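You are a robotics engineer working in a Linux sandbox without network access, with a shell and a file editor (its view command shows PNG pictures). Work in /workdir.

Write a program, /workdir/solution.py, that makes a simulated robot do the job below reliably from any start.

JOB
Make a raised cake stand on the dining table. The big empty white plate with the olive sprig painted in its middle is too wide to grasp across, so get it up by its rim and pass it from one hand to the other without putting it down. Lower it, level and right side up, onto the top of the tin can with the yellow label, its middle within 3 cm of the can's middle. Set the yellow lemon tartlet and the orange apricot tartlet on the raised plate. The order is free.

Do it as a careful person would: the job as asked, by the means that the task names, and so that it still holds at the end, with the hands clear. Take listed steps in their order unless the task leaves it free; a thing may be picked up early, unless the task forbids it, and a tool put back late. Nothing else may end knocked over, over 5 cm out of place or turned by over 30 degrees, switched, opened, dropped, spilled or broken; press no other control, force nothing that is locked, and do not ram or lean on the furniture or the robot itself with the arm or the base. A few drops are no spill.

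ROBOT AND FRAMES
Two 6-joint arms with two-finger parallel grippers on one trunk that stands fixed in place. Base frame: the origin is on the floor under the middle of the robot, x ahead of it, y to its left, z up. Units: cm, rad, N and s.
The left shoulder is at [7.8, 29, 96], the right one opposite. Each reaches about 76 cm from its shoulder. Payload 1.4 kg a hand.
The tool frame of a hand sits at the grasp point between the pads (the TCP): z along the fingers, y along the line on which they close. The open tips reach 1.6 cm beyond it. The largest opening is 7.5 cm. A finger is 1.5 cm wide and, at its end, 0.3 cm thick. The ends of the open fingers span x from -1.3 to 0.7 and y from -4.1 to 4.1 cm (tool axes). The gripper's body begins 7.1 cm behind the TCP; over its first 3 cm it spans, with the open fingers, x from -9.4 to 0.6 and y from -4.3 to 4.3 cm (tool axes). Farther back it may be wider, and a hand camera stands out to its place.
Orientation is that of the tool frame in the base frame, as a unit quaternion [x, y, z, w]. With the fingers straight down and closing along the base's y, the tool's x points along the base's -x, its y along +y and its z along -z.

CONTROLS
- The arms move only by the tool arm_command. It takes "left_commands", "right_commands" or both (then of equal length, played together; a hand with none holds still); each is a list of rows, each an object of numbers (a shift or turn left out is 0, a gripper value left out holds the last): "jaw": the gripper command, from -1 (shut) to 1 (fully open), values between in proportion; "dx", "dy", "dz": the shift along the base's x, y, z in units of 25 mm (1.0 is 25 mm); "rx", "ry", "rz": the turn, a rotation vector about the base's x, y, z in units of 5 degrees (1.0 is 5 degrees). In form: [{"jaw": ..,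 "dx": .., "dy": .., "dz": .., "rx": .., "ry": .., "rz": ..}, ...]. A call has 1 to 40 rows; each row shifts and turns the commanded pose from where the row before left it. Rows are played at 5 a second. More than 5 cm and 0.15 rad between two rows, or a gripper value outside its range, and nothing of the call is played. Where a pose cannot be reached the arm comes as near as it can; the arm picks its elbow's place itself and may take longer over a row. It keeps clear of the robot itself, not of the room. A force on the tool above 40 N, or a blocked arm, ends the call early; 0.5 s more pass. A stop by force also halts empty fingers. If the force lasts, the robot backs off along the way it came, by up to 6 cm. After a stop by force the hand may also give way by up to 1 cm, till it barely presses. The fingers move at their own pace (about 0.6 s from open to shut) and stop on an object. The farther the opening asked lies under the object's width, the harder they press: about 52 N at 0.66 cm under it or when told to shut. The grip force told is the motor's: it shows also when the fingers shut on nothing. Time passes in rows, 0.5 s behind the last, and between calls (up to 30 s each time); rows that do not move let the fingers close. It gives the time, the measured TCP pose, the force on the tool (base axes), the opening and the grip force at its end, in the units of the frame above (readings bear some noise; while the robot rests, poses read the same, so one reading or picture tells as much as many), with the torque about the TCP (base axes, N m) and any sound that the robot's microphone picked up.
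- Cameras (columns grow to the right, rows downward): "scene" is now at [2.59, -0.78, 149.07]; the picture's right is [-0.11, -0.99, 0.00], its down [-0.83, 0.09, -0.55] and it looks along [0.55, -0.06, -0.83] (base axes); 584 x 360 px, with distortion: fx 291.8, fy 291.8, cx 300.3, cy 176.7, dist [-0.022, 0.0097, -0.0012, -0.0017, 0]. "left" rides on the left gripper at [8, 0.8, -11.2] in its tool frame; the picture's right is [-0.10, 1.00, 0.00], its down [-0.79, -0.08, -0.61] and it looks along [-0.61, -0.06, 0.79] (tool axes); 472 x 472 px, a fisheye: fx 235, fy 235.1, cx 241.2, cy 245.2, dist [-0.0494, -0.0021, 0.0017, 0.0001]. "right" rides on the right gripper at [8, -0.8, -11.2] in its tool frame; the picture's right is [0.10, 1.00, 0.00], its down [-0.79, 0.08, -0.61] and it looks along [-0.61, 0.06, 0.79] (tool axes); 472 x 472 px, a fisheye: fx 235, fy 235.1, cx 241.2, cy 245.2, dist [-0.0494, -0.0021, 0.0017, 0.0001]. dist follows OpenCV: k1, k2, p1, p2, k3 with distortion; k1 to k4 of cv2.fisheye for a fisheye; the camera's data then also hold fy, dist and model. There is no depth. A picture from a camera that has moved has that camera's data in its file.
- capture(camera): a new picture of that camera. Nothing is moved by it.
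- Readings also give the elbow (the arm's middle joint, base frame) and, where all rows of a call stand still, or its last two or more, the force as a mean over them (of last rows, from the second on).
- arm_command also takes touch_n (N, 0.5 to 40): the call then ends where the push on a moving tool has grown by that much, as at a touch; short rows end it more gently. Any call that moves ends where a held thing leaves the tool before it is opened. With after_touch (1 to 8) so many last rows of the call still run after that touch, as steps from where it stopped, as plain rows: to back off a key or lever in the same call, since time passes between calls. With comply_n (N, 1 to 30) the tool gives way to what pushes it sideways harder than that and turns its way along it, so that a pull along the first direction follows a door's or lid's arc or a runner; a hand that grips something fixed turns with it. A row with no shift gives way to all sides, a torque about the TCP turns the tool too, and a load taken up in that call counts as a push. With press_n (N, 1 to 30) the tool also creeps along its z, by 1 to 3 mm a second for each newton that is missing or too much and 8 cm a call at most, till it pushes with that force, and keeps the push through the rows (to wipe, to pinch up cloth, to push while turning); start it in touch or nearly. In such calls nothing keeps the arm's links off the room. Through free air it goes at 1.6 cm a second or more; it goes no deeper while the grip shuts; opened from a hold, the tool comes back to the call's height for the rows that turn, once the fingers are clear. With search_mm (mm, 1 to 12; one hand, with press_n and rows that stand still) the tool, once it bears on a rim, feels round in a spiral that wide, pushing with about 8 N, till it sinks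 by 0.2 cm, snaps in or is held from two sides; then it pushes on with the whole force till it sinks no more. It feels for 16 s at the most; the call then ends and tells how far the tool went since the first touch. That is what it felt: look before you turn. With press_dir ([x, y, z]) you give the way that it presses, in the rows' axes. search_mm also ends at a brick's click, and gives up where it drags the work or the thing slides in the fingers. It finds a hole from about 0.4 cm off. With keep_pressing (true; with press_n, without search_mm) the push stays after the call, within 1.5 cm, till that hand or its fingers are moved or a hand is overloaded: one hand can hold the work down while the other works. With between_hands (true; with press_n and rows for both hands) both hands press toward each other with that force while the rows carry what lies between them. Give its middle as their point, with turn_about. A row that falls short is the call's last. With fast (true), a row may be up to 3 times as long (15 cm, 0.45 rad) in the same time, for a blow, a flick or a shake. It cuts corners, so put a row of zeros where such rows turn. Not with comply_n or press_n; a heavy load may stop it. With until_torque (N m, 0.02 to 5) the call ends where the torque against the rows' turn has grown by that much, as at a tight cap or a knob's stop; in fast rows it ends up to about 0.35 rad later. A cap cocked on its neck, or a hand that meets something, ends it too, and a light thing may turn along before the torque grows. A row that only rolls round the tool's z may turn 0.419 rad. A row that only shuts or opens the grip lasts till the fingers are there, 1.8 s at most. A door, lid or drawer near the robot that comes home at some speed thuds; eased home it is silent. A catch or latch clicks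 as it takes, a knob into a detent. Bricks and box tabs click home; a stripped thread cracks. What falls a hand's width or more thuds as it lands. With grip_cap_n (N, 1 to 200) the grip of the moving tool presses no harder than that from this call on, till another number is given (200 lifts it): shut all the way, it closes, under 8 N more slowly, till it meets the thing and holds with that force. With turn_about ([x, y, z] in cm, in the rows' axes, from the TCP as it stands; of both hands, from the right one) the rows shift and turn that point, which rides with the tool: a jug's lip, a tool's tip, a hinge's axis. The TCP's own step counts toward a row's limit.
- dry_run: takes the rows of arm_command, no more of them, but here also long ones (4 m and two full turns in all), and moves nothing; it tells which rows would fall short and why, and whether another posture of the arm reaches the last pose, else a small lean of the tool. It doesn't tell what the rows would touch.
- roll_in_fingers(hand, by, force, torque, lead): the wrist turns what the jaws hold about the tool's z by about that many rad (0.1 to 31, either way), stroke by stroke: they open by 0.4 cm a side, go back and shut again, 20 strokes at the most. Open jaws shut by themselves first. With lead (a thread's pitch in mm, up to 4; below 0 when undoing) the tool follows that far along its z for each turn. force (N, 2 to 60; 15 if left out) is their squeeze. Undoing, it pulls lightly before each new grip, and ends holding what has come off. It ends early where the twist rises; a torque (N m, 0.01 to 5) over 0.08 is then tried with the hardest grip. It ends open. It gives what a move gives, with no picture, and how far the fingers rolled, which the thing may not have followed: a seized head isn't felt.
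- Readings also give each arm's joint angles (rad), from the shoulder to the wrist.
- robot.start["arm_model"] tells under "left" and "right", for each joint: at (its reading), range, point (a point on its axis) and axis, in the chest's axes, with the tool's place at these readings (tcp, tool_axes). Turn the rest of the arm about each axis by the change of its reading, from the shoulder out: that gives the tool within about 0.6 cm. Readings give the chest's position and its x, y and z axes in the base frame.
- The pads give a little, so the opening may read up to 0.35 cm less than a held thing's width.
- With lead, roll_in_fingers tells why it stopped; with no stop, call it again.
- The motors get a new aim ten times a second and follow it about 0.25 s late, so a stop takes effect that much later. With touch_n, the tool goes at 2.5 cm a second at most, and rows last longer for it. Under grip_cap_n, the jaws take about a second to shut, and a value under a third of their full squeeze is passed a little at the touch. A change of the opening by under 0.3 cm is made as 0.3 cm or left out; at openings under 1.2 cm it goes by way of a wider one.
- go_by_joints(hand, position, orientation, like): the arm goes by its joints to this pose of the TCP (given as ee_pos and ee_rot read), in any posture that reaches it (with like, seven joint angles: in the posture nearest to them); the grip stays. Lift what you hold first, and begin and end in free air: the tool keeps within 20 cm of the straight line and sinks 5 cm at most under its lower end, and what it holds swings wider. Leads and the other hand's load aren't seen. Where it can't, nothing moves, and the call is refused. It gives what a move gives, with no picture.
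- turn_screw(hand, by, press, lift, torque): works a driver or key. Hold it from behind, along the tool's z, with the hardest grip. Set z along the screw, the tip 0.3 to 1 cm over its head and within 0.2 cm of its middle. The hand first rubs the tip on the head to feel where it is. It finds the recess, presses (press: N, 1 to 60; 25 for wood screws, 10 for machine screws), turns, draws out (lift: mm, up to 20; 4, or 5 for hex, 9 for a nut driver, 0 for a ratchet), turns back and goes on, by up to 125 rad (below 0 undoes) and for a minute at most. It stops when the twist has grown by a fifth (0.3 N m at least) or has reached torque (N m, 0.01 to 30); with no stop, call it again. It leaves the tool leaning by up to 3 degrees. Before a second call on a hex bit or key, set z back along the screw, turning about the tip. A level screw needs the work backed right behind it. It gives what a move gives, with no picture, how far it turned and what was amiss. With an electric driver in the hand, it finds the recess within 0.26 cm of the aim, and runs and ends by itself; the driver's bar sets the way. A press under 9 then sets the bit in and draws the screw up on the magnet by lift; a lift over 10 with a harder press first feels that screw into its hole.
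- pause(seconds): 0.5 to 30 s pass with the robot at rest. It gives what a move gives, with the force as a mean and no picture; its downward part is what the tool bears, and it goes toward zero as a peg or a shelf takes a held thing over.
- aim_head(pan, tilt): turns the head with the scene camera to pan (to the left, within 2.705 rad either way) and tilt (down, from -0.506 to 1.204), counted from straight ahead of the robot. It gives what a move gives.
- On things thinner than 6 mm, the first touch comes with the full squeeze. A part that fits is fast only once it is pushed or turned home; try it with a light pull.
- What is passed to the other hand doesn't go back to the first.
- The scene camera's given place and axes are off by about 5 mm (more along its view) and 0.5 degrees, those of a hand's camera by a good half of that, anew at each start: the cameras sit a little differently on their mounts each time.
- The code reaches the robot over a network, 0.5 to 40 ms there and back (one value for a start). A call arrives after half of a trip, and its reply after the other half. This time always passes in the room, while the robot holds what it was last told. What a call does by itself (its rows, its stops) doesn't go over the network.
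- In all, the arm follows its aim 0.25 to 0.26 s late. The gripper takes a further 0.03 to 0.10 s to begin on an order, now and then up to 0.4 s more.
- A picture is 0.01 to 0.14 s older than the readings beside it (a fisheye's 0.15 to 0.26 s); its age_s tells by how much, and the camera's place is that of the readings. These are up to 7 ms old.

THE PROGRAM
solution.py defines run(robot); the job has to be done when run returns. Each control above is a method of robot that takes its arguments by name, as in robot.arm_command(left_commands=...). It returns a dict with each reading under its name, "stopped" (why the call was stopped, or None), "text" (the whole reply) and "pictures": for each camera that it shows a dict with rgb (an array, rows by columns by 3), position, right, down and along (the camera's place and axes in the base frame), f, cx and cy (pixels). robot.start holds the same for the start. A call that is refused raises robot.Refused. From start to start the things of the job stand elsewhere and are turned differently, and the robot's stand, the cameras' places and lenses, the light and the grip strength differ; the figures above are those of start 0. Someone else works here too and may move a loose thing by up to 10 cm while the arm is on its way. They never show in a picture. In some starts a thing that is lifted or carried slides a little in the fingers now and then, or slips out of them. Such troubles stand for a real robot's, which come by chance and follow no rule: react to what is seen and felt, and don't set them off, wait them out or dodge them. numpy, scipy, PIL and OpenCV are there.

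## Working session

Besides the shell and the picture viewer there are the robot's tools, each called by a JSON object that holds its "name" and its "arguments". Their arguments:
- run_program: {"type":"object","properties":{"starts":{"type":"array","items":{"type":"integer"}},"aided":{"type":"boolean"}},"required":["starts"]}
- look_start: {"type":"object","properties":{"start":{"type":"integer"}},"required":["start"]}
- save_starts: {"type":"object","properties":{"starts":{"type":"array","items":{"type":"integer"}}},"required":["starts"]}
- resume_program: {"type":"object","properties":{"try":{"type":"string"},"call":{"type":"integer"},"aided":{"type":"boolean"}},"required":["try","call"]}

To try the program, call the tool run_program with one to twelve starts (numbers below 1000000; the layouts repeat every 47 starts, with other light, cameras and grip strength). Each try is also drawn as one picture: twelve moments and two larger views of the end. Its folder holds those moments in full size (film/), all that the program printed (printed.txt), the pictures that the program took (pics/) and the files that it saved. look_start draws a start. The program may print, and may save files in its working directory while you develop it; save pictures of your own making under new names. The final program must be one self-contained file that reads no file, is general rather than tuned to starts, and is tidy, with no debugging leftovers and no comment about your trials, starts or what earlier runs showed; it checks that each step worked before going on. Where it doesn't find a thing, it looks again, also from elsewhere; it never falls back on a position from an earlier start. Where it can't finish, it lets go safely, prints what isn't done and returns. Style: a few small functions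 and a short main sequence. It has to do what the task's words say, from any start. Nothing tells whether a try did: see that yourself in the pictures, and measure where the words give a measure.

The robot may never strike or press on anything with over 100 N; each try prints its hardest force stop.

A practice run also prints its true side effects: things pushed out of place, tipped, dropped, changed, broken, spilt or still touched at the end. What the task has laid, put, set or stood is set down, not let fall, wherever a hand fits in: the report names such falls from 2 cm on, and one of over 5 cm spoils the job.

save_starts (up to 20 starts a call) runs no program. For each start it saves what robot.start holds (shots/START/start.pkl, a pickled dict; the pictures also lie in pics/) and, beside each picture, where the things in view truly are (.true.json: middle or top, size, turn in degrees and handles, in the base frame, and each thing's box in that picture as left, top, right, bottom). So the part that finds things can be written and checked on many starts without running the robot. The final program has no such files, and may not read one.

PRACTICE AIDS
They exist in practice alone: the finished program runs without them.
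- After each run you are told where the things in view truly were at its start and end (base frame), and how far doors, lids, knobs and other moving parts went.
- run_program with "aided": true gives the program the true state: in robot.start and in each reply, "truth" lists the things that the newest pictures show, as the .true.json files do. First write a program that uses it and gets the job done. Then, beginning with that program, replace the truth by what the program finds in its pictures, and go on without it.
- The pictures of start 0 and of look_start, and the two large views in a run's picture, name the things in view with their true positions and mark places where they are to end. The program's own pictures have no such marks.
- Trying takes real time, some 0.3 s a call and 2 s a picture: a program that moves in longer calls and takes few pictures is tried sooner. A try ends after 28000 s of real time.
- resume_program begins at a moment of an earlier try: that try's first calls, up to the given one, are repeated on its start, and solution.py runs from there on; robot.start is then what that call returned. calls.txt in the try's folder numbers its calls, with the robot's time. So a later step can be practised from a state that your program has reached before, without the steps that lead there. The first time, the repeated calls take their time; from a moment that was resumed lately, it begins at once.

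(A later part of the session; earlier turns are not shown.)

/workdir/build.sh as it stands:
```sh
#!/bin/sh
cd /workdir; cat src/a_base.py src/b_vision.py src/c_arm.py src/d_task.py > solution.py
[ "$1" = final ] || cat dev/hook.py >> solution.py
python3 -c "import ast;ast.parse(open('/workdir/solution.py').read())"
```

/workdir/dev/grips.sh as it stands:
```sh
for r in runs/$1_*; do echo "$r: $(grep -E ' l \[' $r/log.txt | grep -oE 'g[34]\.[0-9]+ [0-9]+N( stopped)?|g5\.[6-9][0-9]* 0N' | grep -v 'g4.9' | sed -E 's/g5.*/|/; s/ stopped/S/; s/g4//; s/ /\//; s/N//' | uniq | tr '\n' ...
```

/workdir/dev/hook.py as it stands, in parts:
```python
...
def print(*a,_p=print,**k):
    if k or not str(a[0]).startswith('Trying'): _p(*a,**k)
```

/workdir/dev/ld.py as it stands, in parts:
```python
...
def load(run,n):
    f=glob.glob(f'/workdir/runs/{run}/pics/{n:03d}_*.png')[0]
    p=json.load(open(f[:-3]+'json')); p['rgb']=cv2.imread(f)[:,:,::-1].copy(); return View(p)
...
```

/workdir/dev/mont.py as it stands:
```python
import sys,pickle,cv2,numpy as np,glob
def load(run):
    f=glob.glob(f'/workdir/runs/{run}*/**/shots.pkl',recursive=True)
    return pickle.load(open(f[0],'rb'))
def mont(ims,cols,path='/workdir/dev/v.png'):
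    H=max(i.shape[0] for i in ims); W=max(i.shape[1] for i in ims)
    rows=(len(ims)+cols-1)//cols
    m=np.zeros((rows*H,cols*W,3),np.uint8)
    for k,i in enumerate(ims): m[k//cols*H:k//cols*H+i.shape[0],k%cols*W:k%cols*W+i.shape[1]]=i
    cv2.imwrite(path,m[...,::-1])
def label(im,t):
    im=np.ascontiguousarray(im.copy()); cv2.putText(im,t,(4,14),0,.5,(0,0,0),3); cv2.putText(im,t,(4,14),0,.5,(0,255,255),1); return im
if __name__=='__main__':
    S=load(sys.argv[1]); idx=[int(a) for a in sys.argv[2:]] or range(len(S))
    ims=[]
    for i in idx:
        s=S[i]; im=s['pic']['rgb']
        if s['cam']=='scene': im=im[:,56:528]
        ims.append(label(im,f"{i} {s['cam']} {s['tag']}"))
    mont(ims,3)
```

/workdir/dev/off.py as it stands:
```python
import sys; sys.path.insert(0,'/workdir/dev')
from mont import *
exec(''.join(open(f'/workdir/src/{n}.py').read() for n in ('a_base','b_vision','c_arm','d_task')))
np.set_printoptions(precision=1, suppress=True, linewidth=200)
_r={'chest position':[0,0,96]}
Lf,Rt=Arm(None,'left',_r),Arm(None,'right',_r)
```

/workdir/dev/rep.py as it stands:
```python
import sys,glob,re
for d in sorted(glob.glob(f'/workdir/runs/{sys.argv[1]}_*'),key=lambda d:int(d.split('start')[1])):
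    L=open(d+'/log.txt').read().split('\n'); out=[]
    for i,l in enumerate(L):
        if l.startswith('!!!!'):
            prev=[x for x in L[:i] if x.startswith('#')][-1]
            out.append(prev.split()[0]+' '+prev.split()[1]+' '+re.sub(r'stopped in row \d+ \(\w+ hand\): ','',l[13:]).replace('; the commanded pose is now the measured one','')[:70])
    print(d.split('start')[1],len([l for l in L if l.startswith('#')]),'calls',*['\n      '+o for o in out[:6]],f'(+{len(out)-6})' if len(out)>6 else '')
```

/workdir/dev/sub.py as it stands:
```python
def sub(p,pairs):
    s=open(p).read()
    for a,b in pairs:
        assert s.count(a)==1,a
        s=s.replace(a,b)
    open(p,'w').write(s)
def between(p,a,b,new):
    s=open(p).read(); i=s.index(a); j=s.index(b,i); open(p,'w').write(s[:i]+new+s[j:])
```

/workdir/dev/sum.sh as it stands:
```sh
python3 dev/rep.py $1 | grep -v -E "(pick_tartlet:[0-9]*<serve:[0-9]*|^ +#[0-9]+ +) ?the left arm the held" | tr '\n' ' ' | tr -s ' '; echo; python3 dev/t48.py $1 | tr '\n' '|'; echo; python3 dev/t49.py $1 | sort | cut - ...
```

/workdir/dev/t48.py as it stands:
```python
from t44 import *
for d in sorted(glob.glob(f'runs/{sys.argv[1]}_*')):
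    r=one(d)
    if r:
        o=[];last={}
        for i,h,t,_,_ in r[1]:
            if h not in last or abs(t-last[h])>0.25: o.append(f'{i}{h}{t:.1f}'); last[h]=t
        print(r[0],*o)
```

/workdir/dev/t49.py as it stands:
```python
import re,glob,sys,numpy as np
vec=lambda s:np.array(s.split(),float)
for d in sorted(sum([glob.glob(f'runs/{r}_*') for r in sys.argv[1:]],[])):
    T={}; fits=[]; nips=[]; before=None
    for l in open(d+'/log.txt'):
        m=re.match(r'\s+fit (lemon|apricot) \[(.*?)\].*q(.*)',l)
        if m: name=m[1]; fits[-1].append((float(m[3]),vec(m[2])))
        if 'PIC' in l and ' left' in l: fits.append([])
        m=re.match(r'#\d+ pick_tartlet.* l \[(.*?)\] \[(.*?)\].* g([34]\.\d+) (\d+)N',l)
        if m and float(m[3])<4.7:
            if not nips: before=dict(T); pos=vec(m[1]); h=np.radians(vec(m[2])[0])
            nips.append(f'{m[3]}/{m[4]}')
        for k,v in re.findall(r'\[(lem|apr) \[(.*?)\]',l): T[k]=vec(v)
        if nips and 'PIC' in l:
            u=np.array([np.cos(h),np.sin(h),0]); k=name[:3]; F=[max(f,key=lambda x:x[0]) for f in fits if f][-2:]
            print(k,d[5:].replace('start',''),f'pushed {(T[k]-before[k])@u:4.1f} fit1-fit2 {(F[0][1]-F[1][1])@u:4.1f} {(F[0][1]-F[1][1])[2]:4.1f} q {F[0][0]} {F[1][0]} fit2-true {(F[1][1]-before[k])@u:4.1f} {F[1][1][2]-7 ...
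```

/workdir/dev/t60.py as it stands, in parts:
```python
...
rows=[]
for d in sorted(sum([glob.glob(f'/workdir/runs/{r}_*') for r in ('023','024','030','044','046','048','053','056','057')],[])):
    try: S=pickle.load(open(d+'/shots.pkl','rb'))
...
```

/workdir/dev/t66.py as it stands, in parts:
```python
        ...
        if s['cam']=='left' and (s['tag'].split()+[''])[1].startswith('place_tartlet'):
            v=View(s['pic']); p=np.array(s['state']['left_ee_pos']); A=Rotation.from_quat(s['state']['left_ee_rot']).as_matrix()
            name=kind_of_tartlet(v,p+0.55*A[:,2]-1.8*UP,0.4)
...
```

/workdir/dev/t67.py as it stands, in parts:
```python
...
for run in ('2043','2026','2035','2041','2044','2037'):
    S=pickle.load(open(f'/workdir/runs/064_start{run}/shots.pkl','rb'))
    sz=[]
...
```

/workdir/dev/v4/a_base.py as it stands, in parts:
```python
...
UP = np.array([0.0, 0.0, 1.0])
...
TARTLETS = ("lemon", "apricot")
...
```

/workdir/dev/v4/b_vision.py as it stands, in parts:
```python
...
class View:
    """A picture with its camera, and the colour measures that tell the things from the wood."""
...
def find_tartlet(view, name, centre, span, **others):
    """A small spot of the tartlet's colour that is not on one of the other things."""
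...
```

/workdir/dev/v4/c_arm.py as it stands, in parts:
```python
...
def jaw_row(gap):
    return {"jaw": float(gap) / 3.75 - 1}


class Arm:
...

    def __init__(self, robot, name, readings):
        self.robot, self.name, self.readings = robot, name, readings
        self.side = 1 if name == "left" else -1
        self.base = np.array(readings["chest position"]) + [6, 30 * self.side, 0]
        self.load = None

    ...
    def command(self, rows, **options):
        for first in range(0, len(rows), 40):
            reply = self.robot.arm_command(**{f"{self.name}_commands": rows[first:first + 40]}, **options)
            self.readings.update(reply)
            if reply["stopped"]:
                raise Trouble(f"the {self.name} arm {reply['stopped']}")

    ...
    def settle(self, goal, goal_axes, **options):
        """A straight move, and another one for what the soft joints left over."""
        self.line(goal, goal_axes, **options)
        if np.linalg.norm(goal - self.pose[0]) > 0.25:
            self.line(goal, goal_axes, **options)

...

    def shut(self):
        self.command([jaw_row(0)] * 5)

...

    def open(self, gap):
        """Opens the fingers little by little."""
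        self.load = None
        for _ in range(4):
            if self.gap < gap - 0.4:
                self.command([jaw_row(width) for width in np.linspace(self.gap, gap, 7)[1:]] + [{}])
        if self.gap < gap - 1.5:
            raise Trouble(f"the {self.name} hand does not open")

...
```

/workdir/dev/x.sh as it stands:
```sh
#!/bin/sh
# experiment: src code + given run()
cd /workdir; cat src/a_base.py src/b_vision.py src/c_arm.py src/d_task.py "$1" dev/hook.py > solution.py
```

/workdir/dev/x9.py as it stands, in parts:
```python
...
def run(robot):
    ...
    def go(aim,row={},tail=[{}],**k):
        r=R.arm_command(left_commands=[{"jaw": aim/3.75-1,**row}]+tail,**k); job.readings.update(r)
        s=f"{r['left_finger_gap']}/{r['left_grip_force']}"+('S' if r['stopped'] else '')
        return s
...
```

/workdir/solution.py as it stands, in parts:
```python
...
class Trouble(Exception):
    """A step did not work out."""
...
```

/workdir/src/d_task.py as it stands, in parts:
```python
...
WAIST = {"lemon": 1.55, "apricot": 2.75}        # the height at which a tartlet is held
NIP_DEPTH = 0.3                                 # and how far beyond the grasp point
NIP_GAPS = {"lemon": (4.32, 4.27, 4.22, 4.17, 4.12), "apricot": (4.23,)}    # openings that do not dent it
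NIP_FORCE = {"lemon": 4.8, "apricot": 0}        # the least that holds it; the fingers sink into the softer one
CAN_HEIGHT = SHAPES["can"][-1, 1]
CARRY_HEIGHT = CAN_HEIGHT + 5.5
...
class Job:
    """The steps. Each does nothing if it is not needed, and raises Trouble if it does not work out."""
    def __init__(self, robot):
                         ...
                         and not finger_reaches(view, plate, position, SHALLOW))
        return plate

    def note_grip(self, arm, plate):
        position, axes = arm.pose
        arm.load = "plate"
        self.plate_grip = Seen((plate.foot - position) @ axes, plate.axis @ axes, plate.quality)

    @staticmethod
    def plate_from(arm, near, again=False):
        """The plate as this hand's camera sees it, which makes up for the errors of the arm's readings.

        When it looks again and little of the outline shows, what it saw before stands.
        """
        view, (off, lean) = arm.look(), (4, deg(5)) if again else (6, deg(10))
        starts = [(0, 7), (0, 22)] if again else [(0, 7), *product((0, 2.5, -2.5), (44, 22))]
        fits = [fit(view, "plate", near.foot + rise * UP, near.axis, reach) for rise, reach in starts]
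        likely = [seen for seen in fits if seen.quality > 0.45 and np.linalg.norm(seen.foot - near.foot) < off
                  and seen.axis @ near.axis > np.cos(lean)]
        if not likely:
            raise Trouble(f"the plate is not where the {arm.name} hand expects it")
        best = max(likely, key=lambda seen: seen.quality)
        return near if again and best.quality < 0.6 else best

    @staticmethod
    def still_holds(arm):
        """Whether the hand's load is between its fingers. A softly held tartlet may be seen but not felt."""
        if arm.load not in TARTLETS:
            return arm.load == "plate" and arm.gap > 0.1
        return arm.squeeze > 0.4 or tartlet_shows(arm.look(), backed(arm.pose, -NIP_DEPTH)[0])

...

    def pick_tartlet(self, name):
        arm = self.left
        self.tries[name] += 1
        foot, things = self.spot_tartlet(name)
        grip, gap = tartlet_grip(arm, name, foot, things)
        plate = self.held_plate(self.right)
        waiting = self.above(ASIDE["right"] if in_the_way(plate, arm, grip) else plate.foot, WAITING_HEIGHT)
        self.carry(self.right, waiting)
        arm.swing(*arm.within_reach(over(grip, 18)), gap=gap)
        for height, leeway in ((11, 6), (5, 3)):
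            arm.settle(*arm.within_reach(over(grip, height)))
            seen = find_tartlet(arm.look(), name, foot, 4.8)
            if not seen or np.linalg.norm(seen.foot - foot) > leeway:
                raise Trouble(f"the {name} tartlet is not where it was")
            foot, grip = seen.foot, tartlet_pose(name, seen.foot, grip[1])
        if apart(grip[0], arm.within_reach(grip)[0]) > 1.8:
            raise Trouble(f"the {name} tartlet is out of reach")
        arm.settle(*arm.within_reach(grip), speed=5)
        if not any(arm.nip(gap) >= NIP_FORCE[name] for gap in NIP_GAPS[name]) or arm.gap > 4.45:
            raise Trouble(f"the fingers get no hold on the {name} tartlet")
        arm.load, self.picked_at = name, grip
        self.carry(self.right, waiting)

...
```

```bash
cd /workdir && PYTHONPATH=dev python3 - <<'E'
from sub import *
between('src/c_arm.py','    def shut(self):','    def open(self, gap):','''    def shut(self, force=FULL_GRIP):
        self.command([jaw_row(0)] * (5 if force == self.FULL_GRIP else 12), grip_cap_n=force)

    def nip(self, gap):
        """Closes on a soft thing to this opening, from a little wider."""
        with suppress(Trouble):     # fingers that sink into it may stop the call as if it were gone
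            self.command([jaw_row(gap + 0.4)] * 5 + [jaw_row(gap)] * 3, grip_cap_n=self.FULL_GRIP)
        self.readings.update(self.robot.pause(seconds=0.5))

''')
sub('src/c_arm.py',[('''    def __init__(self, robot, name, readings):''','''@@    def __init__(self, robot, name, readings):'''),
('''stand

@@''','''stand
    FULL_GRIP = 200

''')])
between('src/d_task.py','NIP_GAPS =','CAN_HEIGHT =','''LEMON_FORCES = (2, 3)                           # the firm tartlet is held by force, so that the fingers follow it
APRICOT_GAP = 4.23                              # the soft one gives way to any force and is held by its width
HELD_GAPS = (3.8, 4.45)                         # the opening lies between these when the fingers have hold of either
''')
sub('src/d_task.py',[('''        if not any(arm.nip(gap) >= NIP_FORCE[name] for gap in NIP_GAPS[name]) or arm.gap > 4.45:
            raise Trouble(f"the fingers get no hold on the {name} tartlet")
        arm.load, self.picked_at = name, grip
''','''        self.close_on(arm, name)
        self.picked_at = grip
'''),
('''    def pick_tartlet(self, name):
''','''    @staticmethod
    def close_on(arm, name):
        """Takes hold of a tartlet without denting it."""
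        if name == "apricot":
            arm.nip(APRICOT_GAP)
        else:
            for force in LEMON_FORCES:
                if arm.gap > HELD_GAPS[1]:
                    arm.shut(force)
        if not HELD_GAPS[0] <= arm.gap <= HELD_GAPS[1]:
            raise Trouble(f"the fingers get no hold on the {name} tartlet")
        arm.load = name

    def pick_tartlet(self, name):
''')])
E
./build.sh; grep -n -B3 -A14 "def shut" solution.py; sed -n '/^WAIST/,/^CARRY/p' solution.py; grep -v "fit " runs/064_start2040/log.txt | sed -n '14,62p' | cut -c1-200
```

```text
442-        if np.linalg.norm(place - self.pose[0]) > 3:
443-            self.swing(place, grip_frame(deg(30) * self.side, deg(80)))
444-
445:    def shut(self, force=FULL_GRIP):
446-        self.command([jaw_row(0)] * (5 if force == self.FULL_GRIP else 12), grip_cap_n=force)
447-
448-    def nip(self, gap):
449-        """Closes on a soft thing to this opening, from a little wider."""
450-        with suppress(Trouble):     # fingers that sink into it may stop the call as if it were gone
451-            self.command([jaw_row(gap + 0.4)] * 5 + [jaw_row(gap)] * 3, grip_cap_n=self.FULL_GRIP)
452-        self.readings.update(self.robot.pause(seconds=0.5))
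453-
454-    def open(self, gap):
455-        """Opens the fingers little by little."""
456-        self.load = None
457-        for _ in range(4):
458-            if self.gap < gap - 0.4:
459-                self.command([jaw_row(width) for width in np.linspace(self.gap, gap, 7)[1:]] + [{}])
WAIST = {"lemon": 1.55, "apricot": 2.75}        # the height at which a tartlet is held
NIP_DEPTH = 0.3                                 # and how far beyond the grasp point
LEMON_FORCES = (2, 3)                           # the firm tartlet is held by force, so that the fingers follow it
APRICOT_GAP = 4.23                              # the soft one gives way to any force and is held by its width
HELD_GAPS = (3.8, 4.45)                         # the opening lies between these when the fingers have hold of either
CAN_HEIGHT = SHAPES["can"][-1, 1]
CARRY_HEIGHT = CAN_HEIGHT + 5.5
#16 scoop:709<lift_plate:763 PIC4 right [din [32.1 -0.9 76.5] 0]
#17 pinch:691<scoop:715 t34 r [ 30.9 -10.7  78.7] [87 17 87] F[ 2 -1  4] g0.32 57N 
#18 hoist:735<lift_plate:764 t38 r [ 30.4 -12.   82.9] [86 16 87] F[ 0  1 -7] g0.32 57N 
#19 carry:676<hoist:737 PIC5 scene [din [31.4 -1.7 81. ] 5]
#20 carry:684<hoist:737 t41 r [ 28.9 -11.5  95.3] [75 10 87] F[ 3 -1 -8] g0.32 57N 
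#21 carry:685<hoist:737 PIC6 scene [din [32.3 -1.  93.7] 3]
#22 carry:684<hoist:737 t42 r [ 28.4 -11.8  95.4] [74 12 89] F[ 2  1 -7] g0.32 57N 
#23 carry:685<hoist:737 PIC7 scene [din [31.8 -1.2 93.6] 1]
#24 serve:892 PIC8 scene
      on plate [] [0.3, 0.08, 0.04]
#25 tartlets_on_table:821<spot_tartlet:829 PIC9 scene
#26 pick_tartlet:848<serve:895 PIC10 scene
#27 carry:676<pick_tartlet:850 PIC11 scene
!!!! TROUBLE the plate is slipping
#29 lay_down:749<lift_plate:754 t51 r [ 31.1 -12.4  79.7] [88 18 85] F[-1  0  1] g0.32 57N 
#30 withdraw:907<lay_down:750 t53 r [ 30.9 -12.4  79.5] [89 18 84] F[-2  0  0] g2.97 1N 
#31 withdraw:908<lay_down:750 t56 r [ 30.7 -19.6  83. ] [89 15 84] F[-2  3  2] g2.97 0N 
#32 withdraw:910<lay_down:750 t58 r [ 30.7 -23.1  94.6] [89 15 85] F[ 2 -2 -1] g2.97 0N  NOTE right hand out of reach, approached as far as the arm can: row 9 (row 9: joint 4 at its end (1 is at the s
#33 withdraw:912<lay_down:750 t64 r [ 22.  -49.1 102.2] [-33  80  -4] F[ 1 -1 -1] g2.97 0N 
#34 search:603<lift_plate:759 PIC12 scene [din [31.8 -1.9 76.5] 0]
#35 scoop:701<lift_plate:763 t70 r [ 31.2 -18.   86.6] [88 20 88] F[ 1 -1  2] g2.97 0N 
#36 scoop:703<lift_plate:763 PIC13 right
#37 scoop:704<lift_plate:763 t72 r [ 30.6 -17.4  81.1] [88 20 86] F[ 1 -2  0] g2.97 0N 
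#38 scoop:703<lift_plate:763 PIC14 right
#39 scoop:704<lift_plate:763 t73 r [ 30.5 -16.6  79. ] [88 20 86] F[ 1 -1  0] g2.97 0N 
#40 scoop:705<lift_plate:763 PIC15 right
#41 scoop:706<lift_plate:763 t76 r [ 30.3 -11.4  78.6] [88 20 88] F[ 2 -2 -2] g2.97 1N 
#42 scoop:707<lift_plate:763 t78 r [ 30.5 -11.3  78.3] [88 19 87] F[-2 -2  6] g2.97 0N 
#43 scoop:709<lift_plate:763 PIC16 right [din [31.9 -1.9 76.5] 0]
#44 pinch:691<scoop:715 t80 r [ 30.6 -11.2  78.8] [89 18 88] F[ 1 -1  3] g0.32 56N 
#45 hoist:735<lift_plate:764 t83 r [ 30.3 -12.3  83.4] [88 14 88] F[ 2  1 -8] g0.32 57N 
#46 carry:676<hoist:737 PIC17 scene [din [31.4 -2.4 81.8] 3]
#47 carry:684<hoist:737 t85 r [ 30.9 -11.8  97.2] [92  4 89] F[-3  0 -1] g0.0 44N stopped in row 9 (right hand): the held thing left the tool; the commanded pose is now the measured one
!!!! TROUBLE the right arm stopped in row 9 (right hand): the held thing left the tool; the commanded pose is now the measured one
#49 withdraw:907<clear_hands:919 t89 r [ 30.9 -11.8  97.1] [92  5 90] F[ 1 -1 -2] g5.0 0N 
#50 withdraw:908<clear_hands:919 t91 r [ 31.  -15.4  97.6] [92  5 89] F[-1  1  0] g5.0 0N  NOTE right hand out of reach, approached as far as the arm can: row 6 (row 6: joint 4 at its end (1 is at the
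#51 withdraw:910<clear_hands:919 t92 r [ 31.1 -15.5  98.3] [91  5 90] F[ 2  1 -1] g5.0 0N  NOTE right hand out of reach, approached as far as the arm can: row 2 (row 2: joint 4 at its end (1 is at the
#52 withdraw:912<clear_hands:919 t98 r [ 22.  -49.2 102.1] [-33  80  -4] F[ 1 -1  1] g5.0 0N 
#53 search:603<lift_plate:759 PIC18 scene [din [33.8  0.8 76.5] 0]
#54 scoop:701<lift_plate:763 t104 r [ 32.8 -15.2  86.4] [86 19 87] F[ 0 -1  1] g2.97 0N 
#55 scoop:703<lift_plate:763 PIC19 right
#56 scoop:704<lift_plate:763 t107 r [ 32.1 -14.6  81.5] [86 19 86] F[ 0 -1  2] g2.97 0N 
#57 scoop:703<lift_plate:763 PIC20 right
#58 scoop:704<lift_plate:763 t108 r [ 32.  -13.5  79.2] [86 20 86] F[-2  0  2] g2.97 0N 
#59 scoop:704<lift_plate:763 t109 r [ 32.2 -13.5  79. ] [86 20 86] F[ 0 -1  2] g2.97 0N 
#60 scoop:705<lift_plate:763 PIC21 right
#61 scoop:706<lift_plate:763 t112 r [32.7 -8.8 78.7] [85 21 86] F[ 0 -2  1] g3.01 0N 
#62 scoop:707<lift_plate:763 t114 r [32.7 -8.6 78.5] [86 19 86] F[ 0 -2  5] g2.97 0N 
#63 scoop:709<lift_plate:763 PIC22 right [din [33.8  0.9 76.5] 0]
```

{"name": "run_program", "arguments": {"starts": [2026,2035,2041,2043,2045,2046,2047,2049,2050,2051,2052,2053], "aided": true}}

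```text
start 2026: the program ran to its end; ended at 381 s after 252 calls; force stops 0; side effects: lemon tartlet tipped; lemon tartlet on the floor; lemon tartlet was dropped, not set down; picture: runs/065_start2026/film.png
truly, at the start (base frame, cm): dinner plate middle [54.3, -29.2, 77.4], turned 113.0 degrees; can of fruit middle [56.7, 6.5, 82.2], turned -158.0 degrees; lemon tartlet middle [48.4, 24.1, 78.1], turned -100.0 degrees; apricot tartlet middle [56.5, 24.8, 78.8], turned 5.0 degrees
truly, at the end (base frame, cm): dinner plate middle [56.6, 6.5, 88.9], turned 142.0 degrees; can of fruit middle [56.7, 6.5, 82.2], turned -158.0 degrees; lemon tartlet middle [64.8, -7.2, 1.8], turned 90.0 degrees; apricot tartlet middle [57.0, 11.0, 91.2], turned -7.0 degrees
Not done: the lemon tartlet is not on the raised plate

start 2035: the program ran to its end; ended at 295 s after 180 calls; force stops 0; side effects: none; picture: runs/065_start2035/film.png
truly, at the start (base frame, cm): dinner plate middle [62.7, -37.8, 77.4], turned 171.0 degrees; can of fruit middle [72.5, -12.1, 82.2], turned -53.0 degrees; lemon tartlet middle [51.4, 5.4, 78.1], turned 80.0 degrees; apricot tartlet middle [72.4, 23.6, 78.8], turned -107.0 degrees
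truly, at the end (base frame, cm): dinner plate middle [72.0, -12.1, 88.9], turned -146.0 degrees; can of fruit middle [72.5, -12.1, 82.2], turned -53.0 degrees; lemon tartlet middle [72.2, -7.5, 90.5], turned 90.0 degrees; apricot tartlet middle [68.7, -14.2, 91.2], turned -123.0 degrees
Done.

start 2041: the program ran to its end; ended at 241 s after 161 calls; force stops 0; side effects: none; picture: runs/065_start2041/film.png
truly, at the start (base frame, cm): dinner plate middle [54.5, -25.8, 77.4], turned 119.0 degrees; can of fruit middle [54.5, 0.8, 82.2], turned -144.0 degrees; lemon tartlet middle [60.3, 22.1, 78.1], turned 114.0 degrees; apricot tartlet middle [73.9, 15.8, 78.8], turned 140.0 degrees
truly, at the end (base frame, cm): dinner plate middle [54.6, 0.7, 88.9], turned 133.0 degrees; can of fruit middle [54.5, 0.8, 82.2], turned -144.0 degrees; lemon tartlet middle [56.2, 4.1, 90.5], turned 32.0 degrees; apricot tartlet middle [50.5, -2.0, 91.2], turned 109.0 degrees
Done.

start 2043: the program ran to its end; ended at 215 s after 143 calls; force stops 0; side effects: none; picture: runs/065_start2043/film.png
truly, at the start (base frame, cm): dinner plate middle [49.7, -36.0, 77.4], turned -136.0 degrees; can of fruit middle [67.6, -1.4, 82.2], turned 166.0 degrees; lemon tartlet middle [62.0, 15.7, 78.1], turned 117.0 degrees; apricot tartlet middle [49.7, 30.3, 78.8], turned -70.0 degrees
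truly, at the end (base frame, cm): dinner plate middle [67.8, -1.7, 88.9], turned -105.0 degrees; can of fruit middle [67.6, -1.4, 82.2], turned 166.0 degrees; lemon tartlet middle [68.3, 3.4, 90.5], turned 101.0 degrees; apricot tartlet middle [63.8, -2.5, 91.2], turned -105.0 degrees
Done.

start 2045: the program ran to its end; ended at 214 s after 147 calls; force stops 0; side effects: none; picture: runs/065_start2045/film.png
truly, at the start (base frame, cm): dinner plate middle [55.1, -26.2, 77.4], turned -38.0 degrees; can of fruit middle [80.2, 6.8, 82.2], turned 160.0 degrees; lemon tartlet middle [57.9, 22.4, 78.1], turned 60.0 degrees; apricot tartlet middle [63.9, 31.1, 78.8], turned -136.0 degrees
truly, at the end (base frame, cm): dinner plate middle [79.8, 6.7, 88.9], turned 12.0 degrees; can of fruit middle [80.2, 6.8, 82.2], turned 160.0 degrees; lemon tartlet middle [78.7, 10.5, 90.5], turned 64.0 degrees; apricot tartlet middle [76.5, 3.4, 91.2], turned -145.0 degrees
Done.

start 2046: the program ran to its end; ended at 221 s after 145 calls; force stops 0; side effects: none; picture: runs/065_start2046/film.png
truly, at the start (base frame, cm): dinner plate middle [54.4, -32.2, 77.4], turned -154.0 degrees; can of fruit middle [57.5, -4.1, 82.2], turned -54.0 degrees; lemon tartlet middle [51.7, 10.5, 78.1], turned 136.0 degrees; apricot tartlet middle [68.9, 14.8, 78.8], turned 82.0 degrees
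truly, at the end (base frame, cm): dinner plate middle [57.1, -4.0, 88.9], turned -130.0 degrees; can of fruit middle [57.5, -4.1, 82.2], turned -54.0 degrees; lemon tartlet middle [56.6, 1.1, 90.5], turned 132.0 degrees; apricot tartlet middle [52.7, -4.8, 91.2], turned 65.0 degrees
Done.

start 2047: the program ran to its end; ended at 243 s after 165 calls; force stops 0; side effects: none; picture: runs/065_start2047/film.png
truly, at the start (base frame, cm): dinner plate middle [55.2, -25.2, 77.4], turned 60.0 degrees; can of fruit middle [73.0, -15.5, 82.2], turned 34.0 degrees; lemon tartlet middle [50.3, 3.3, 78.1], turned 99.0 degrees; apricot tartlet middle [63.4, 18.1, 78.8], turned 24.0 degrees
truly, at the end (base frame, cm): dinner plate middle [72.4, -15.2, 88.9], turned 110.0 degrees; can of fruit middle [73.0, -15.5, 82.2], turned 34.0 degrees; lemon tartlet middle [71.2, -10.9, 90.5], turned 128.0 degrees; apricot tartlet middle [70.6, -19.2, 91.2], turned 61.0 degrees
Done.

start 2049: the program ran to its end; ended at 231 s after 150 calls; force stops 0; side effects: none; picture: runs/065_start2049/film.png
truly, at the start (base frame, cm): dinner plate middle [54.6, -41.1, 77.4], turned -52.0 degrees; can of fruit middle [75.4, -14.9, 82.2], turned -79.0 degrees; lemon tartlet middle [49.1, 3.4, 78.1], turned -107.0 degrees; apricot tartlet middle [75.8, 11.1, 78.8], turned 51.0 degrees
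truly, at the end (base frame, cm): dinner plate middle [75.1, -14.7, 88.9], turned 10.0 degrees; can of fruit middle [75.4, -14.9, 82.2], turned -79.0 degrees; lemon tartlet middle [73.5, -10.8, 90.5], turned -78.0 degrees; apricot tartlet middle [73.3, -19.3, 91.2], turned 61.0 degrees
Done.

start 2050: the program ran to its end; ended at 205 s after 136 calls; force stops 0; side effects: none; picture: runs/065_start2050/film.png
truly, at the start (base frame, cm): dinner plate middle [59.7, -23.2, 77.4], turned -47.0 degrees; can of fruit middle [56.0, 2.3, 82.2], turned 91.0 degrees; lemon tartlet middle [65.7, 6.7, 78.1], turned 128.0 degrees; apricot tartlet middle [58.9, 28.2, 78.8], turned -91.0 degrees
truly, at the end (base frame, cm): dinner plate middle [56.1, 2.4, 88.9], turned -29.0 degrees; can of fruit middle [56.0, 2.3, 82.2], turned 91.0 degrees; lemon tartlet middle [57.2, 7.0, 90.5], turned 152.0 degrees; apricot tartlet middle [52.0, 1.3, 91.2], turned -124.0 degrees
Done.

start 2051: the program ran to its end; ended at 230 s after 158 calls; force stops 0; side effects: none; picture: runs/065_start2051/film.png
truly, at the start (base frame, cm): dinner plate middle [59.2, -38.0, 77.4], turned -106.0 degrees; can of fruit middle [72.5, -15.5, 82.2], turned 70.0 degrees; lemon tartlet middle [49.4, 8.1, 78.1], turned -124.0 degrees; apricot tartlet middle [62.2, 1.7, 78.8], turned 55.0 degrees
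truly, at the end (base frame, cm): dinner plate middle [72.4, -15.4, 88.9], turned -51.0 degrees; can of fruit middle [72.5, -15.5, 82.2], turned 70.0 degrees; lemon tartlet middle [71.4, -11.2, 90.5], turned -109.0 degrees; apricot tartlet middle [68.5, -18.1, 91.2], turned 67.0 degrees
Done.

start 2052: the program ran to its end; ended at 237 s after 154 calls; force stops 0; side effects: none; picture: runs/065_start2052/film.png
truly, at the start (base frame, cm): dinner plate middle [33.9, 0.8, 77.4], turned -148.0 degrees; can of fruit middle [55.9, -15.4, 82.2], turned -95.0 degrees; lemon tartlet middle [60.0, 25.8, 78.1], turned 156.0 degrees; apricot tartlet middle [58.8, 4.3, 78.8], turned 147.0 degrees
truly, at the end (base frame, cm): dinner plate middle [55.4, -15.5, 88.9], turned 164.0 degrees; can of fruit middle [55.9, -15.4, 82.2], turned -95.0 degrees; lemon tartlet middle [57.9, -12.0, 90.5], turned 110.0 degrees; apricot tartlet middle [51.1, -15.5, 91.2], turned 116.0 degrees
Done.

start 2053: the program ran to its end; ended at 237 s after 162 calls; force stops 0; side effects: none; picture: runs/065_start2053/film.png
truly, at the start (base frame, cm): dinner plate middle [49.2, -30.6, 77.4], turned -58.0 degrees; can of fruit middle [71.5, 6.3, 82.2], turned 103.0 degrees; lemon tartlet middle [60.0, 13.1, 78.1], turned 137.0 degrees; apricot tartlet middle [54.8, 29.7, 78.8], turned 83.0 degrees
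truly, at the end (base frame, cm): dinner plate middle [71.5, 6.3, 88.9], turned -28.0 degrees; can of fruit middle [71.5, 6.3, 82.2], turned 103.0 degrees; lemon tartlet middle [72.5, 10.4, 90.5], turned 124.0 degrees; apricot tartlet middle [67.5, 4.7, 91.2], turned 53.0 degrees
Done.
```

```bash
cd /workdir; sh dev/grips.sh 065 | awk '{o=$1; p=""; for(i=2;i<=NF;i++){split($i,a,"/"); if(a[1]!=p || $i ~ /S/){o=o" "$i}; p=a[1]} print o}'; sh dev/sum.sh 065 | head -1 | cut -c1-1800; grep -v "fit " runs/065_start2026/log.txt | grep -B6 -A18 -m1 -E "l \[.* g4\.[0-4]" | cut -c1-200
```

```text
2026: .26/3 | .53/1 .48/3 | .43/3 g3.18/0S | .09/2S |
2035: .28/5 .2/1S |
2041: .29/5 | .23/2S |
2043: .28/7 .37/3 | .23/0S |
2045: .34/6 | .21/2S |
2046: .25/5 | .1/2S .06/2 .1/2 .06/2 |
2047: .28/5 | .21/2S |
2049: .28/5 | .22/1S |
2050: .3/6 | .2/1S |
2051: .33/5 | .21/1S |
2052: .28/5 | .21/1S |
2053: .44/3 | .22/2S |
2026 242 calls #44 raise_tartlet:883<place_tartlet:891 the left arm the held thing left the tool #67 pick_tartlet:875<serve:908 the fingers get no hold on the lemon tartlet #97 raise_tartlet:887<place_tartlet:891 the left arm the held thing left the tool #114 spot_tartlet:839<pick_tartlet:860 the lemon tartlet is not to be seen #127 spot_tartlet:839<pick_tartlet:860 the lemon tartlet is not to be seen #143 pick_tartlet:868<serve:908 the apricot tartlet is not where it was (+2) 2035 176 calls #65 carry:677<pick_tartlet:864 the plate is slipping 2041 158 calls 2043 140 calls 2045 144 calls 2046 142 calls 2047 162 calls 2049 147 calls 2050 133 calls 2051 155 calls 2052 151 calls 2053 159 calls 
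#36 pick_tartlet:867<serve:908 t50 l [44.9 24.5 90.1] [-8 44  0] F[0 1 2] g7.5 0N 
#37 pick_tartlet:868<serve:908 PIC15 left
#38 pick_tartlet:867<serve:908 t52 l [47.  24.2 83.6] [-8 44  0] F[-2  1  2] g7.5 0N 
#39 pick_tartlet:868<serve:908 PIC16 left
#40 pick_tartlet:874<serve:908 t54 l [48.3 24.2 78.4] [-8 45  0] F[-4 -1  1] g7.5 0N 
#41 pick_tartlet:874<serve:908 t56 l [48.8 24.2 78.6] [-8 44  0] F[-4  0  2] g7.5 0N 
#42 pick_tartlet:875<serve:908 t60 l [49.1 24.1 78.8] [-8 43  0] F[-2  0  1] g4.26 3N 
#43 carry:677<pick_tartlet:877 PIC17 scene [lem [48.4 24.2 76.5] 0]
#44 raise_tartlet:883<place_tartlet:891 t63 l [45.  24.6 89.6] [-8 45  0] F[ 1 -1 -3] g2.9 0N stopped in row 9 (left hand): the held thing left the tool; the commanded pose is now the measured one
!!!! TROUBLE the left arm stopped in row 9 (left hand): the held thing left the tool; the commanded pose is now the measured one
#46 clear_hands:931 PIC18 left [din [ 53.5 -29.4  93.8] 7] [lem [47.5 24.1 76.5] 0]
#47 withdraw:918<clear_hands:932 t67 l [45.  24.6 89.5] [-9 45  0] F[ 0 -1  0] g5.8 0N 
#48 withdraw:923<clear_hands:932 t70 l [ 40.6  25.2 103.8] [-8 45  0] F[ 0 -1 -2] g5.8 0N 
#49 withdraw:925<clear_hands:932 t75 l [ 22.1  48.9 102.5] [31 80  1] F[-1 -2 -1] g5.8 0N 
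#50 serve:905 PIC19 scene
      on plate [] [0.05, 0.04, 0.02]
#51 tartlets_on_table:822<spot_tartlet:830 PIC20 scene
#52 pick_tartlet:862<serve:908 PIC21 scene
#53 carry:677<pick_tartlet:864 PIC22 scene
#54 carry:685<pick_tartlet:864 t77 r [ 45.4 -33.5  97.4] [24 15 94] F[ 4 -1 -8] g0.4 54N 
#55 carry:686<pick_tartlet:864 PIC23 scene [din [ 53.7 -29.5  96.3] 2]
#56 carry:685<pick_tartlet:864 t79 r [ 45.2 -33.5  98.5] [25 12 93] F[ 3 -1 -6] g0.4 54N 
#57 carry:686<pick_tartlet:864 PIC24 scene [din [ 53.3 -29.2  97.7] 0]
#58 pick_tartlet:865<serve:908 t84 l [41.9 25.  97. ] [-9 44  0] F[2 0 1] g7.5 0N 
#59 pick_tartlet:867<serve:908 t86 l [44.3 24.4 90.7] [-8 43  0] F[0 1 2] g7.5 0N 
```

```bash
cd /workdir/dev && cat > t68.py <<'E'
from off import *
import re
# how far below its place at the grip a tartlet hangs when it gets to the plate (hand camera)
out={'lemon':[],'apricot':[]}; ims=[]
for d in sorted(sum([glob.glob(f'/workdir/runs/{r}_*') for r in ('030','044','046','056','057','059','064','065')],[])):
    try: S=pickle.load(open(d+'/shots.pkl','rb'))
    except Exception: continue
    last=None;grip=None
    for i,s in enumerate(S):
        tag=(s['tag'].split()+[''])[1]
        p=np.array(s['state']['left_ee_pos']); A=Rotation.from_quat(s['state']['left_ee_rot']).as_matrix()
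        f=[f for f in s.get('fits',[]) if f[0] in TARTLETS]
        if s['cam']=='left' and f and tag.startswith('pick'):
            last=(f[0][0],s,f[0][2][0]); grip=None
        elif last and grip is None and 3.8<s['state']['left_finger_gap']<4.6 and p[2]<84: grip=(p,A)
        if s['cam']=='left' and tag.startswith('place_tartlet') and last and grip:
            name=last[0]; e0=find_tartlet(View(last[1]['pic']),name,last[2],4.8); v=View(s['pic'])
            e=find_tartlet(v,name,p+0.55*A[:,2]-WAIST[name]*UP,1.6)
            if e and e0:
                h=(1.53 if name=='lemon' else 3.05)*UP
                c0=(e0.foot+h-grip[0])@grip[1]; c=(e.foot+h-p)@A
                w=np.array([.81,0,.58])
                out[name].append((round(float((c-c0)@w),1),round(float(c0@w),1),d.split('/')[-1].replace('_start',':')))
            last=None
for k,r in out.items(): print(k,len(r),np.percentile([x[0] for x in r],[10,50,75,90]).round(2).tolist(),np.percentile([x[1] for x in r],[0,10,50,90,100]).round(2).tolist(),sorted(r)[::-1][:14])
E
python3 t68.py; grep -v "fit " ../runs/065_start2026/log.txt | grep -E "^#(6[2-7]|9[0-9]) " | cut -c1-200
```

```text
lemon 57 [-0.14, 0.0, 0.2, 0.3] [0.1, 0.2, 0.4, 0.6, 0.9] [(0.5, 0.3, '056:2006'), (0.4, 0.3, '065:2053'), (0.3, 0.5, '065:2035'), (0.3, 0.4, '057:2021'), (0.3, 0.4, '056:2010'), (0.3, 0.3, '064:2038'), (0.3, 0.3, '057:2016'), (0.3, 0.3, '056:2004'), (0.3, 0.2, '057:2024'), (0.3, 0.2, '057:2023'), (0.3, 0.2, '056:2008'), (0.2, 0.4, '059:2028'), (0.2, 0.4, '057:2020'), (0.2, 0.3, '065:2047')]
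apricot 58 [-0.06, 0.3, 0.4, 0.53] [-1.0, -0.33, 0.0, 0.23, 0.5] [(0.7, -0.0, '064:2036'), (0.7, 0.0, '057:2018'), (0.7, -0.0, '056:2003'), (0.6, 0.2, '057:2016'), (0.6, 0.1, '064:2041'), (0.6, -0.1, '056:2006'), (0.5, 0.2, '057:2021'), (0.5, 0.1, '056:2005'), (0.5, -0.3, '057:2015'), (0.4, 0.3, '064:2034'), (0.4, 0.0, '057:2024'), (0.4, -0.2, '065:2053'), (0.4, -0.2, '065:2041'), (0.4, -0.3, '064:2038')]
#62 pick_tartlet:867<serve:908 t89 l [46.1 24.3 83.8] [-8 44  0] F[0 0 3] g7.5 0N 
#63 pick_tartlet:868<serve:908 PIC26 left
#64 pick_tartlet:874<serve:908 t91 l [47.3 24.3 78.3] [-8 45  0] F[-4 -1  2] g7.5 0N 
#65 pick_tartlet:874<serve:908 t92 l [47.9 24.2 78.7] [-8 44  0] F[-2  1  1] g7.5 0N 
#66 pick_tartlet:875<serve:908 t97 l [47.9 24.2 78.7] [-8 44  0] F[-3  1  2] g4.53 1N 
#67 pick_tartlet:875<serve:908 t100 l [47.9 24.2 78.7] [-8 44  0] F[-2  0  2] g4.48 3N 
#90 pick_tartlet:867<serve:908 t132 l [46.1 24.4 83.9] [-8 44  0] F[0 1 2] g7.48 0N 
#91 pick_tartlet:868<serve:908 PIC38 left
#92 pick_tartlet:874<serve:908 t134 l [47.3 24.4 78.3] [-8 45  0] F[-4  0  3] g7.48 0N 
#93 pick_tartlet:874<serve:908 t135 l [48.1 24.3 78.7] [-8 43  0] F[-3  0  1] g7.48 0N 
#94 pick_tartlet:875<serve:908 t140 l [48.1 24.4 78.7] [-8 43  0] F[-1  0  0] g4.43 3N 
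#95 carry:677<pick_tartlet:877 PIC39 scene [lem [47.5 24.3 76.5] 0]
#96 raise_tartlet:883<place_tartlet:891 t144 l [42.6 25.2 94.7] [-8 45  0] F[ 0  0 -4] g4.43 2N 
#97 raise_tartlet:887<place_tartlet:891 t146 l [ 42.2  17.9 101.6] [-26  43   1] F[2 0 1] g3.18 0N stopped in row 8 (left hand): the held thing left the tool; the commanded pose is now the measured on
#99 clear_hands:931 PIC40 left [din [ 52.7 -28.5  93.2] 7] [lem [64.8 -7.2  0.2] 125]
```

```bash
cd /workdir && cat > dev/x12.py <<'E'
PLAN=['c2','c2','c2','c2','c1.5','c1.5','c2.5','c2.5',(5.8,4.3),(5.8,4.3),(5.8,4.3),(5.8,4.26),(5.8,4.26),(5.8,4.26),(7.5,4.26),(7.5,4.26),(5.8,4.3)]
PLAN=PLAN[8:]+PLAN[:8]+[(5.8,4.3)]
def run(robot):
    job=Job(robot); arm=job.left; home=job.right.pose; R=robot._r
    def go(aim,n=3,**k):
        r=R.arm_command(left_commands=[jaw_row(aim)]*n,**k); job.readings.update(r)
        s=f"{r['left_finger_gap']}/{r['left_grip_force']}"+('S' if r['stopped'] else '')
        if r['stopped']: job.right.settle(*home)
        return s
    def after():
        r=R.pause(seconds=1); return f"{r['left_finger_gap']}/{r['left_grip_force']}"
    o=[]
    for p in PLAN:
        if isinstance(p,str): go(7.5,grip_cap_n=200); o.append(f"{p} {go(0,12,grip_cap_n=float(p[1:]))} {after()}")
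        else: go(p[0],grip_cap_n=200); o.append(f"{p[0]}>{p[1]} {go(p[1])} {after()}")
    print(' | '.join(o))
E
sh dev/x.sh dev/x12.py; for s in 2053 2046 2035; do grep -m1 -E "pick_tartlet:875" runs/065_start$s/log.txt | cut -c1-110; done
```

```text
#39 pick_tartlet:875<serve:908 t59 l [59.6 12.2 79.6] [-17  44   0] F[-4  3  2] g4.44 3N 
#41 pick_tartlet:875<serve:908 t62 l [52.8 10.7 76.8] [-24  43   0] F[-5  2  6] g4.25 5N 
#40 pick_tartlet:875<serve:908 t61 l [51.6  4.  80. ] [-28  44   0] F[-2  1  1] g4.28 5N 
```

{"name": "resume_program", "arguments": {"try": "065_start2026", "call": 41, "aided": true}}

```text
start 2026: the program ran to its end; ended at 167 s after 60 calls; force stops 0; side effects: lemon tartlet is still touched; dinner plate is still touched; picture: runs/066_start2026/film.png
truly, at the start (base frame, cm): dinner plate middle [54.3, -29.2, 77.4], turned 113.0 degrees; can of fruit middle [56.7, 6.5, 82.2], turned -158.0 degrees; lemon tartlet middle [48.4, 24.1, 78.1], turned -100.0 degrees; apricot tartlet middle [56.5, 24.8, 78.8], turned 5.0 degrees
truly, at the end (base frame, cm): dinner plate middle [54.0, -29.1, 97.5], turned 99.0 degrees; can of fruit middle [56.7, 6.5, 82.2], turned -158.0 degrees; lemon tartlet middle [48.6, 24.1, 78.1], turned -99.0 degrees; apricot tartlet middle [56.5, 24.8, 78.8], turned 5.0 degrees; wire napkin holder middle [83.0, 49.5, 81.1], turned 166.0 degrees; white napkin middle [83.0, 49.4, 77.8], its own corners [[92.3, 55.0, 77.7], [91.7, 55.2, 77.8], [91.7, 54.7, 77.9], [91.8, 54.5, 78.0]], 27% lying open
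5.8>4.3 4.35/2.0 4.35/2.6 | 5.8>4.3 4.35/5.2 4.35/4.3 | 5.8>4.3 4.07/41.9S 4.07/41.6 | 5.8>4.26 4.35/4.2 4.35/4.5 | 5.8>4.26 4.33/5.0 4.33/4.7 | 5.8>4.26 4.32/4.4 4.32/4.6 | 7.5>4.26 4.05/42.0S 4.04/41.6 | 7.5>4.26 4.24/7.8S 4.24/7.5 | 5.8>4.3 4.24/8.2 4.24/8.0 | c2 4.29/5.3 4.29/5.3 | c2 4.3/4.9 4.3/5.6 | c2 4.3/5.4 4.3/5.3 | c2 4.3/5.4 4.3/5.5 | c1.5 4.3/5.8 4.3/6.0 | c1.5 4.3/5.7 4.3/5.6 | c2.5 4.29/5.4 4.29/5.3 | c2.5 4.29/5.3 4.29/5.6 | 5.8>4.3 4.35/2.7 4.35/2.9
```

```bash
cd /workdir; cat > dev/x12.py <<'E'
PLAN=[(2,4,6),(4,),(3,),(5,)]*3+[(2,)]
def run(robot):
    job=Job(robot); arm=job.left; home=job.right.pose; R=robot._r
    def go(aim,n=3,**k):
        r=R.arm_command(left_commands=[jaw_row(aim)]*n,**k); job.readings.update(r)
        s=f"{r['left_finger_gap']}/{r['left_grip_force']}"+('S' if r['stopped'] else '')
        if r['stopped']: job.right.settle(*home)
        return s
    def after():
        r=R.pause(seconds=1); return f"{r['left_finger_gap']}/{r['left_grip_force']}"
    o=[]
    for p in PLAN:
        go(7.5,grip_cap_n=200); o.append(' '.join(f"c{c}:{go(0,12,grip_cap_n=c)}" for c in p)+' '+after())
    print(' | '.join(o))
E
sh dev/x.sh dev/x12.py
```

```text
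(no output)
```

{"name": "resume_program", "arguments": {"try": "065_start2026", "call": 65, "aided": true}}

```text
start 2026: the program ran to its end; ended at 211 s after 45 calls; force stops 0; side effects: lemon tartlet is still touched; dinner plate is still touched; picture: runs/067_start2026/film.png
truly, at the start (base frame, cm): dinner plate middle [54.3, -29.2, 77.4], turned 113.0 degrees; can of fruit middle [56.7, 6.5, 82.2], turned -158.0 degrees; lemon tartlet middle [48.4, 24.1, 78.1], turned -100.0 degrees; apricot tartlet middle [56.5, 24.8, 78.8], turned 5.0 degrees
truly, at the end (base frame, cm): dinner plate middle [53.3, -29.2, 98.5], turned 98.0 degrees; can of fruit middle [56.7, 6.5, 82.2], turned -158.0 degrees; lemon tartlet middle [47.4, 24.2, 78.1], turned -99.0 degrees; apricot tartlet middle [56.5, 24.8, 78.8], turned 5.0 degrees; wire napkin holder middle [83.0, 49.5, 81.1], turned 166.0 degrees; white napkin middle [83.0, 49.4, 77.8], its own corners [[92.3, 55.0, 77.7], [91.7, 55.2, 77.8], [91.7, 54.7, 77.9], [91.8, 54.5, 78.0]], 27% lying open
c2:4.36/6.2 c4:4.36/5.8 c6:4.36/6.2 4.36/5.8 | c4:4.35/7.2 4.35/7.1 | c3:4.36/6.9 4.36/6.8 | c5:4.35/7.9 4.35/7.4 | c2:4.38/6.3 c4:4.38/5.8 c6:4.38/5.7 4.38/6.2 | c4:4.36/7.4 4.36/7.6 | c3:4.43/4.6 4.43/4.0 | c5:4.37/7.0 4.37/7.7 | c2:4.51/1.8 c4:4.38/7.3 c6:4.38/6.8 4.38/6.8 | c4:4.36/7.9 4.36/7.4 | c3:4.38/6.7 4.38/6.6 | c5:4.37/7.9 4.37/7.8 | c2:4.51/2.6 4.51/1.5
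```

{"name": "resume_program", "arguments": {"try": "065_start2053", "call": 38, "aided": true}}

```text
start 2053: the program ran to its end; ended at 173 s after 45 calls; force stops 0; side effects: lemon tartlet is still touched; dinner plate is still touched; picture: runs/068_start2053/film.png
truly, at the start (base frame, cm): dinner plate middle [49.2, -30.6, 77.4], turned -58.0 degrees; can of fruit middle [71.5, 6.3, 82.2], turned 103.0 degrees; lemon tartlet middle [60.0, 13.1, 78.1], turned 137.0 degrees; apricot tartlet middle [54.8, 29.7, 78.8], turned 83.0 degrees
truly, at the end (base frame, cm): dinner plate middle [48.9, -31.1, 97.8], turned -74.0 degrees; can of fruit middle [71.5, 6.3, 82.2], turned 103.0 degrees; lemon tartlet middle [60.0, 12.9, 78.1], turned 138.0 degrees; apricot tartlet middle [54.8, 29.7, 78.8], turned 83.0 degrees; flower jug middle [90.1, 34.6, 86.6], turned 130.0 degrees; wire napkin holder middle [78.0, 49.5, 81.1], turned 166.0 degrees; white napkin middle [78.0, 49.5, 77.8], its own corners [[87.3, 55.0, 77.7], [86.7, 55.2, 77.8], [86.7, 54.7, 77.9], [86.8, 54.5, 78.0]], 27% lying open
c2:4.44/2.3 c4:4.44/2.8 c6:4.4/3.7 4.4/3.4 | c4:4.33/6.5 4.33/6.2 | c3:4.33/6.1 4.33/6.9 | c5:4.33/5.9 4.33/6.8 | c2:4.36/5.9 c4:4.36/6.4 c6:4.36/5.8 4.36/6.3 | c4:4.36/6.4 4.36/5.9 | c3:4.33/6.5 4.33/6.1 | c5:4.33/6.4 4.33/6.8 | c2:4.36/6.2 c4:4.36/6.2 c6:4.36/5.5 4.36/6.1 | c4:4.33/6.5 4.33/5.4 | c3:4.33/6.4 4.33/6.5 | c5:4.33/6.7 4.33/6.3 | c2:4.36/6.3 4.36/6.2
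```

{"name": "resume_program", "arguments": {"try": "065_start2035", "call": 39, "aided": true}}

```text
start 2035: the program ran to its end; ended at 176 s after 45 calls; force stops 0; side effects: lemon tartlet is still touched; dinner plate is still touched; picture: runs/069_start2035/film.png
truly, at the start (base frame, cm): dinner plate middle [62.7, -37.8, 77.4], turned 171.0 degrees; can of fruit middle [72.5, -12.1, 82.2], turned -53.0 degrees; lemon tartlet middle [51.4, 5.4, 78.1], turned 80.0 degrees; apricot tartlet middle [72.4, 23.6, 78.8], turned -107.0 degrees
truly, at the end (base frame, cm): dinner plate middle [62.3, -37.2, 98.5], turned 156.0 degrees; can of fruit middle [72.5, -12.1, 82.2], turned -53.0 degrees; lemon tartlet middle [51.5, 5.3, 78.1], turned 80.0 degrees; apricot tartlet middle [72.4, 23.6, 78.8], turned -107.0 degrees
c2:4.28/5.0 c4:4.28/4.7 c6:4.28/4.7 4.28/4.9 | c4:4.28/4.4 4.28/4.6 | c3:4.26/4.7 4.26/5.1 | c5:4.26/5.8 4.26/5.5 | c2:4.26/5.6 c4:4.26/5.3 c6:4.26/5.7 4.26/5.2 | c4:4.26/5.6 4.26/5.4 | c3:4.26/5.5 4.26/5.4 | c5:4.22/6.8 4.22/6.9 | c2:4.28/4.5 c4:4.28/4.9 c6:4.28/4.5 4.28/5.1 | c4:4.28/4.5 4.28/5.6 | c3:4.26/4.5 4.26/5.1 | c5:4.26/5.5 4.26/5.0 | c2:4.41/1.3 4.41/1.3
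```

```bash
cd /workdir && PYTHONPATH=dev python3 - <<'E'
from sub import *
sub('src/d_task.py',[('LEMON_FORCES = (2, 3)  ','LEMON_FORCE = 4.5      '),
('HELD_GAPS = (3.8, 4.45)','HELD_GAPS = (3.8, 4.43)'),
('''            for force in LEMON_FORCES:
                if arm.gap > HELD_GAPS[1]:
                    arm.shut(force)
''','''            arm.shut(LEMON_FORCE)
''')])
E
./build.sh
```

```text
(no output)
```

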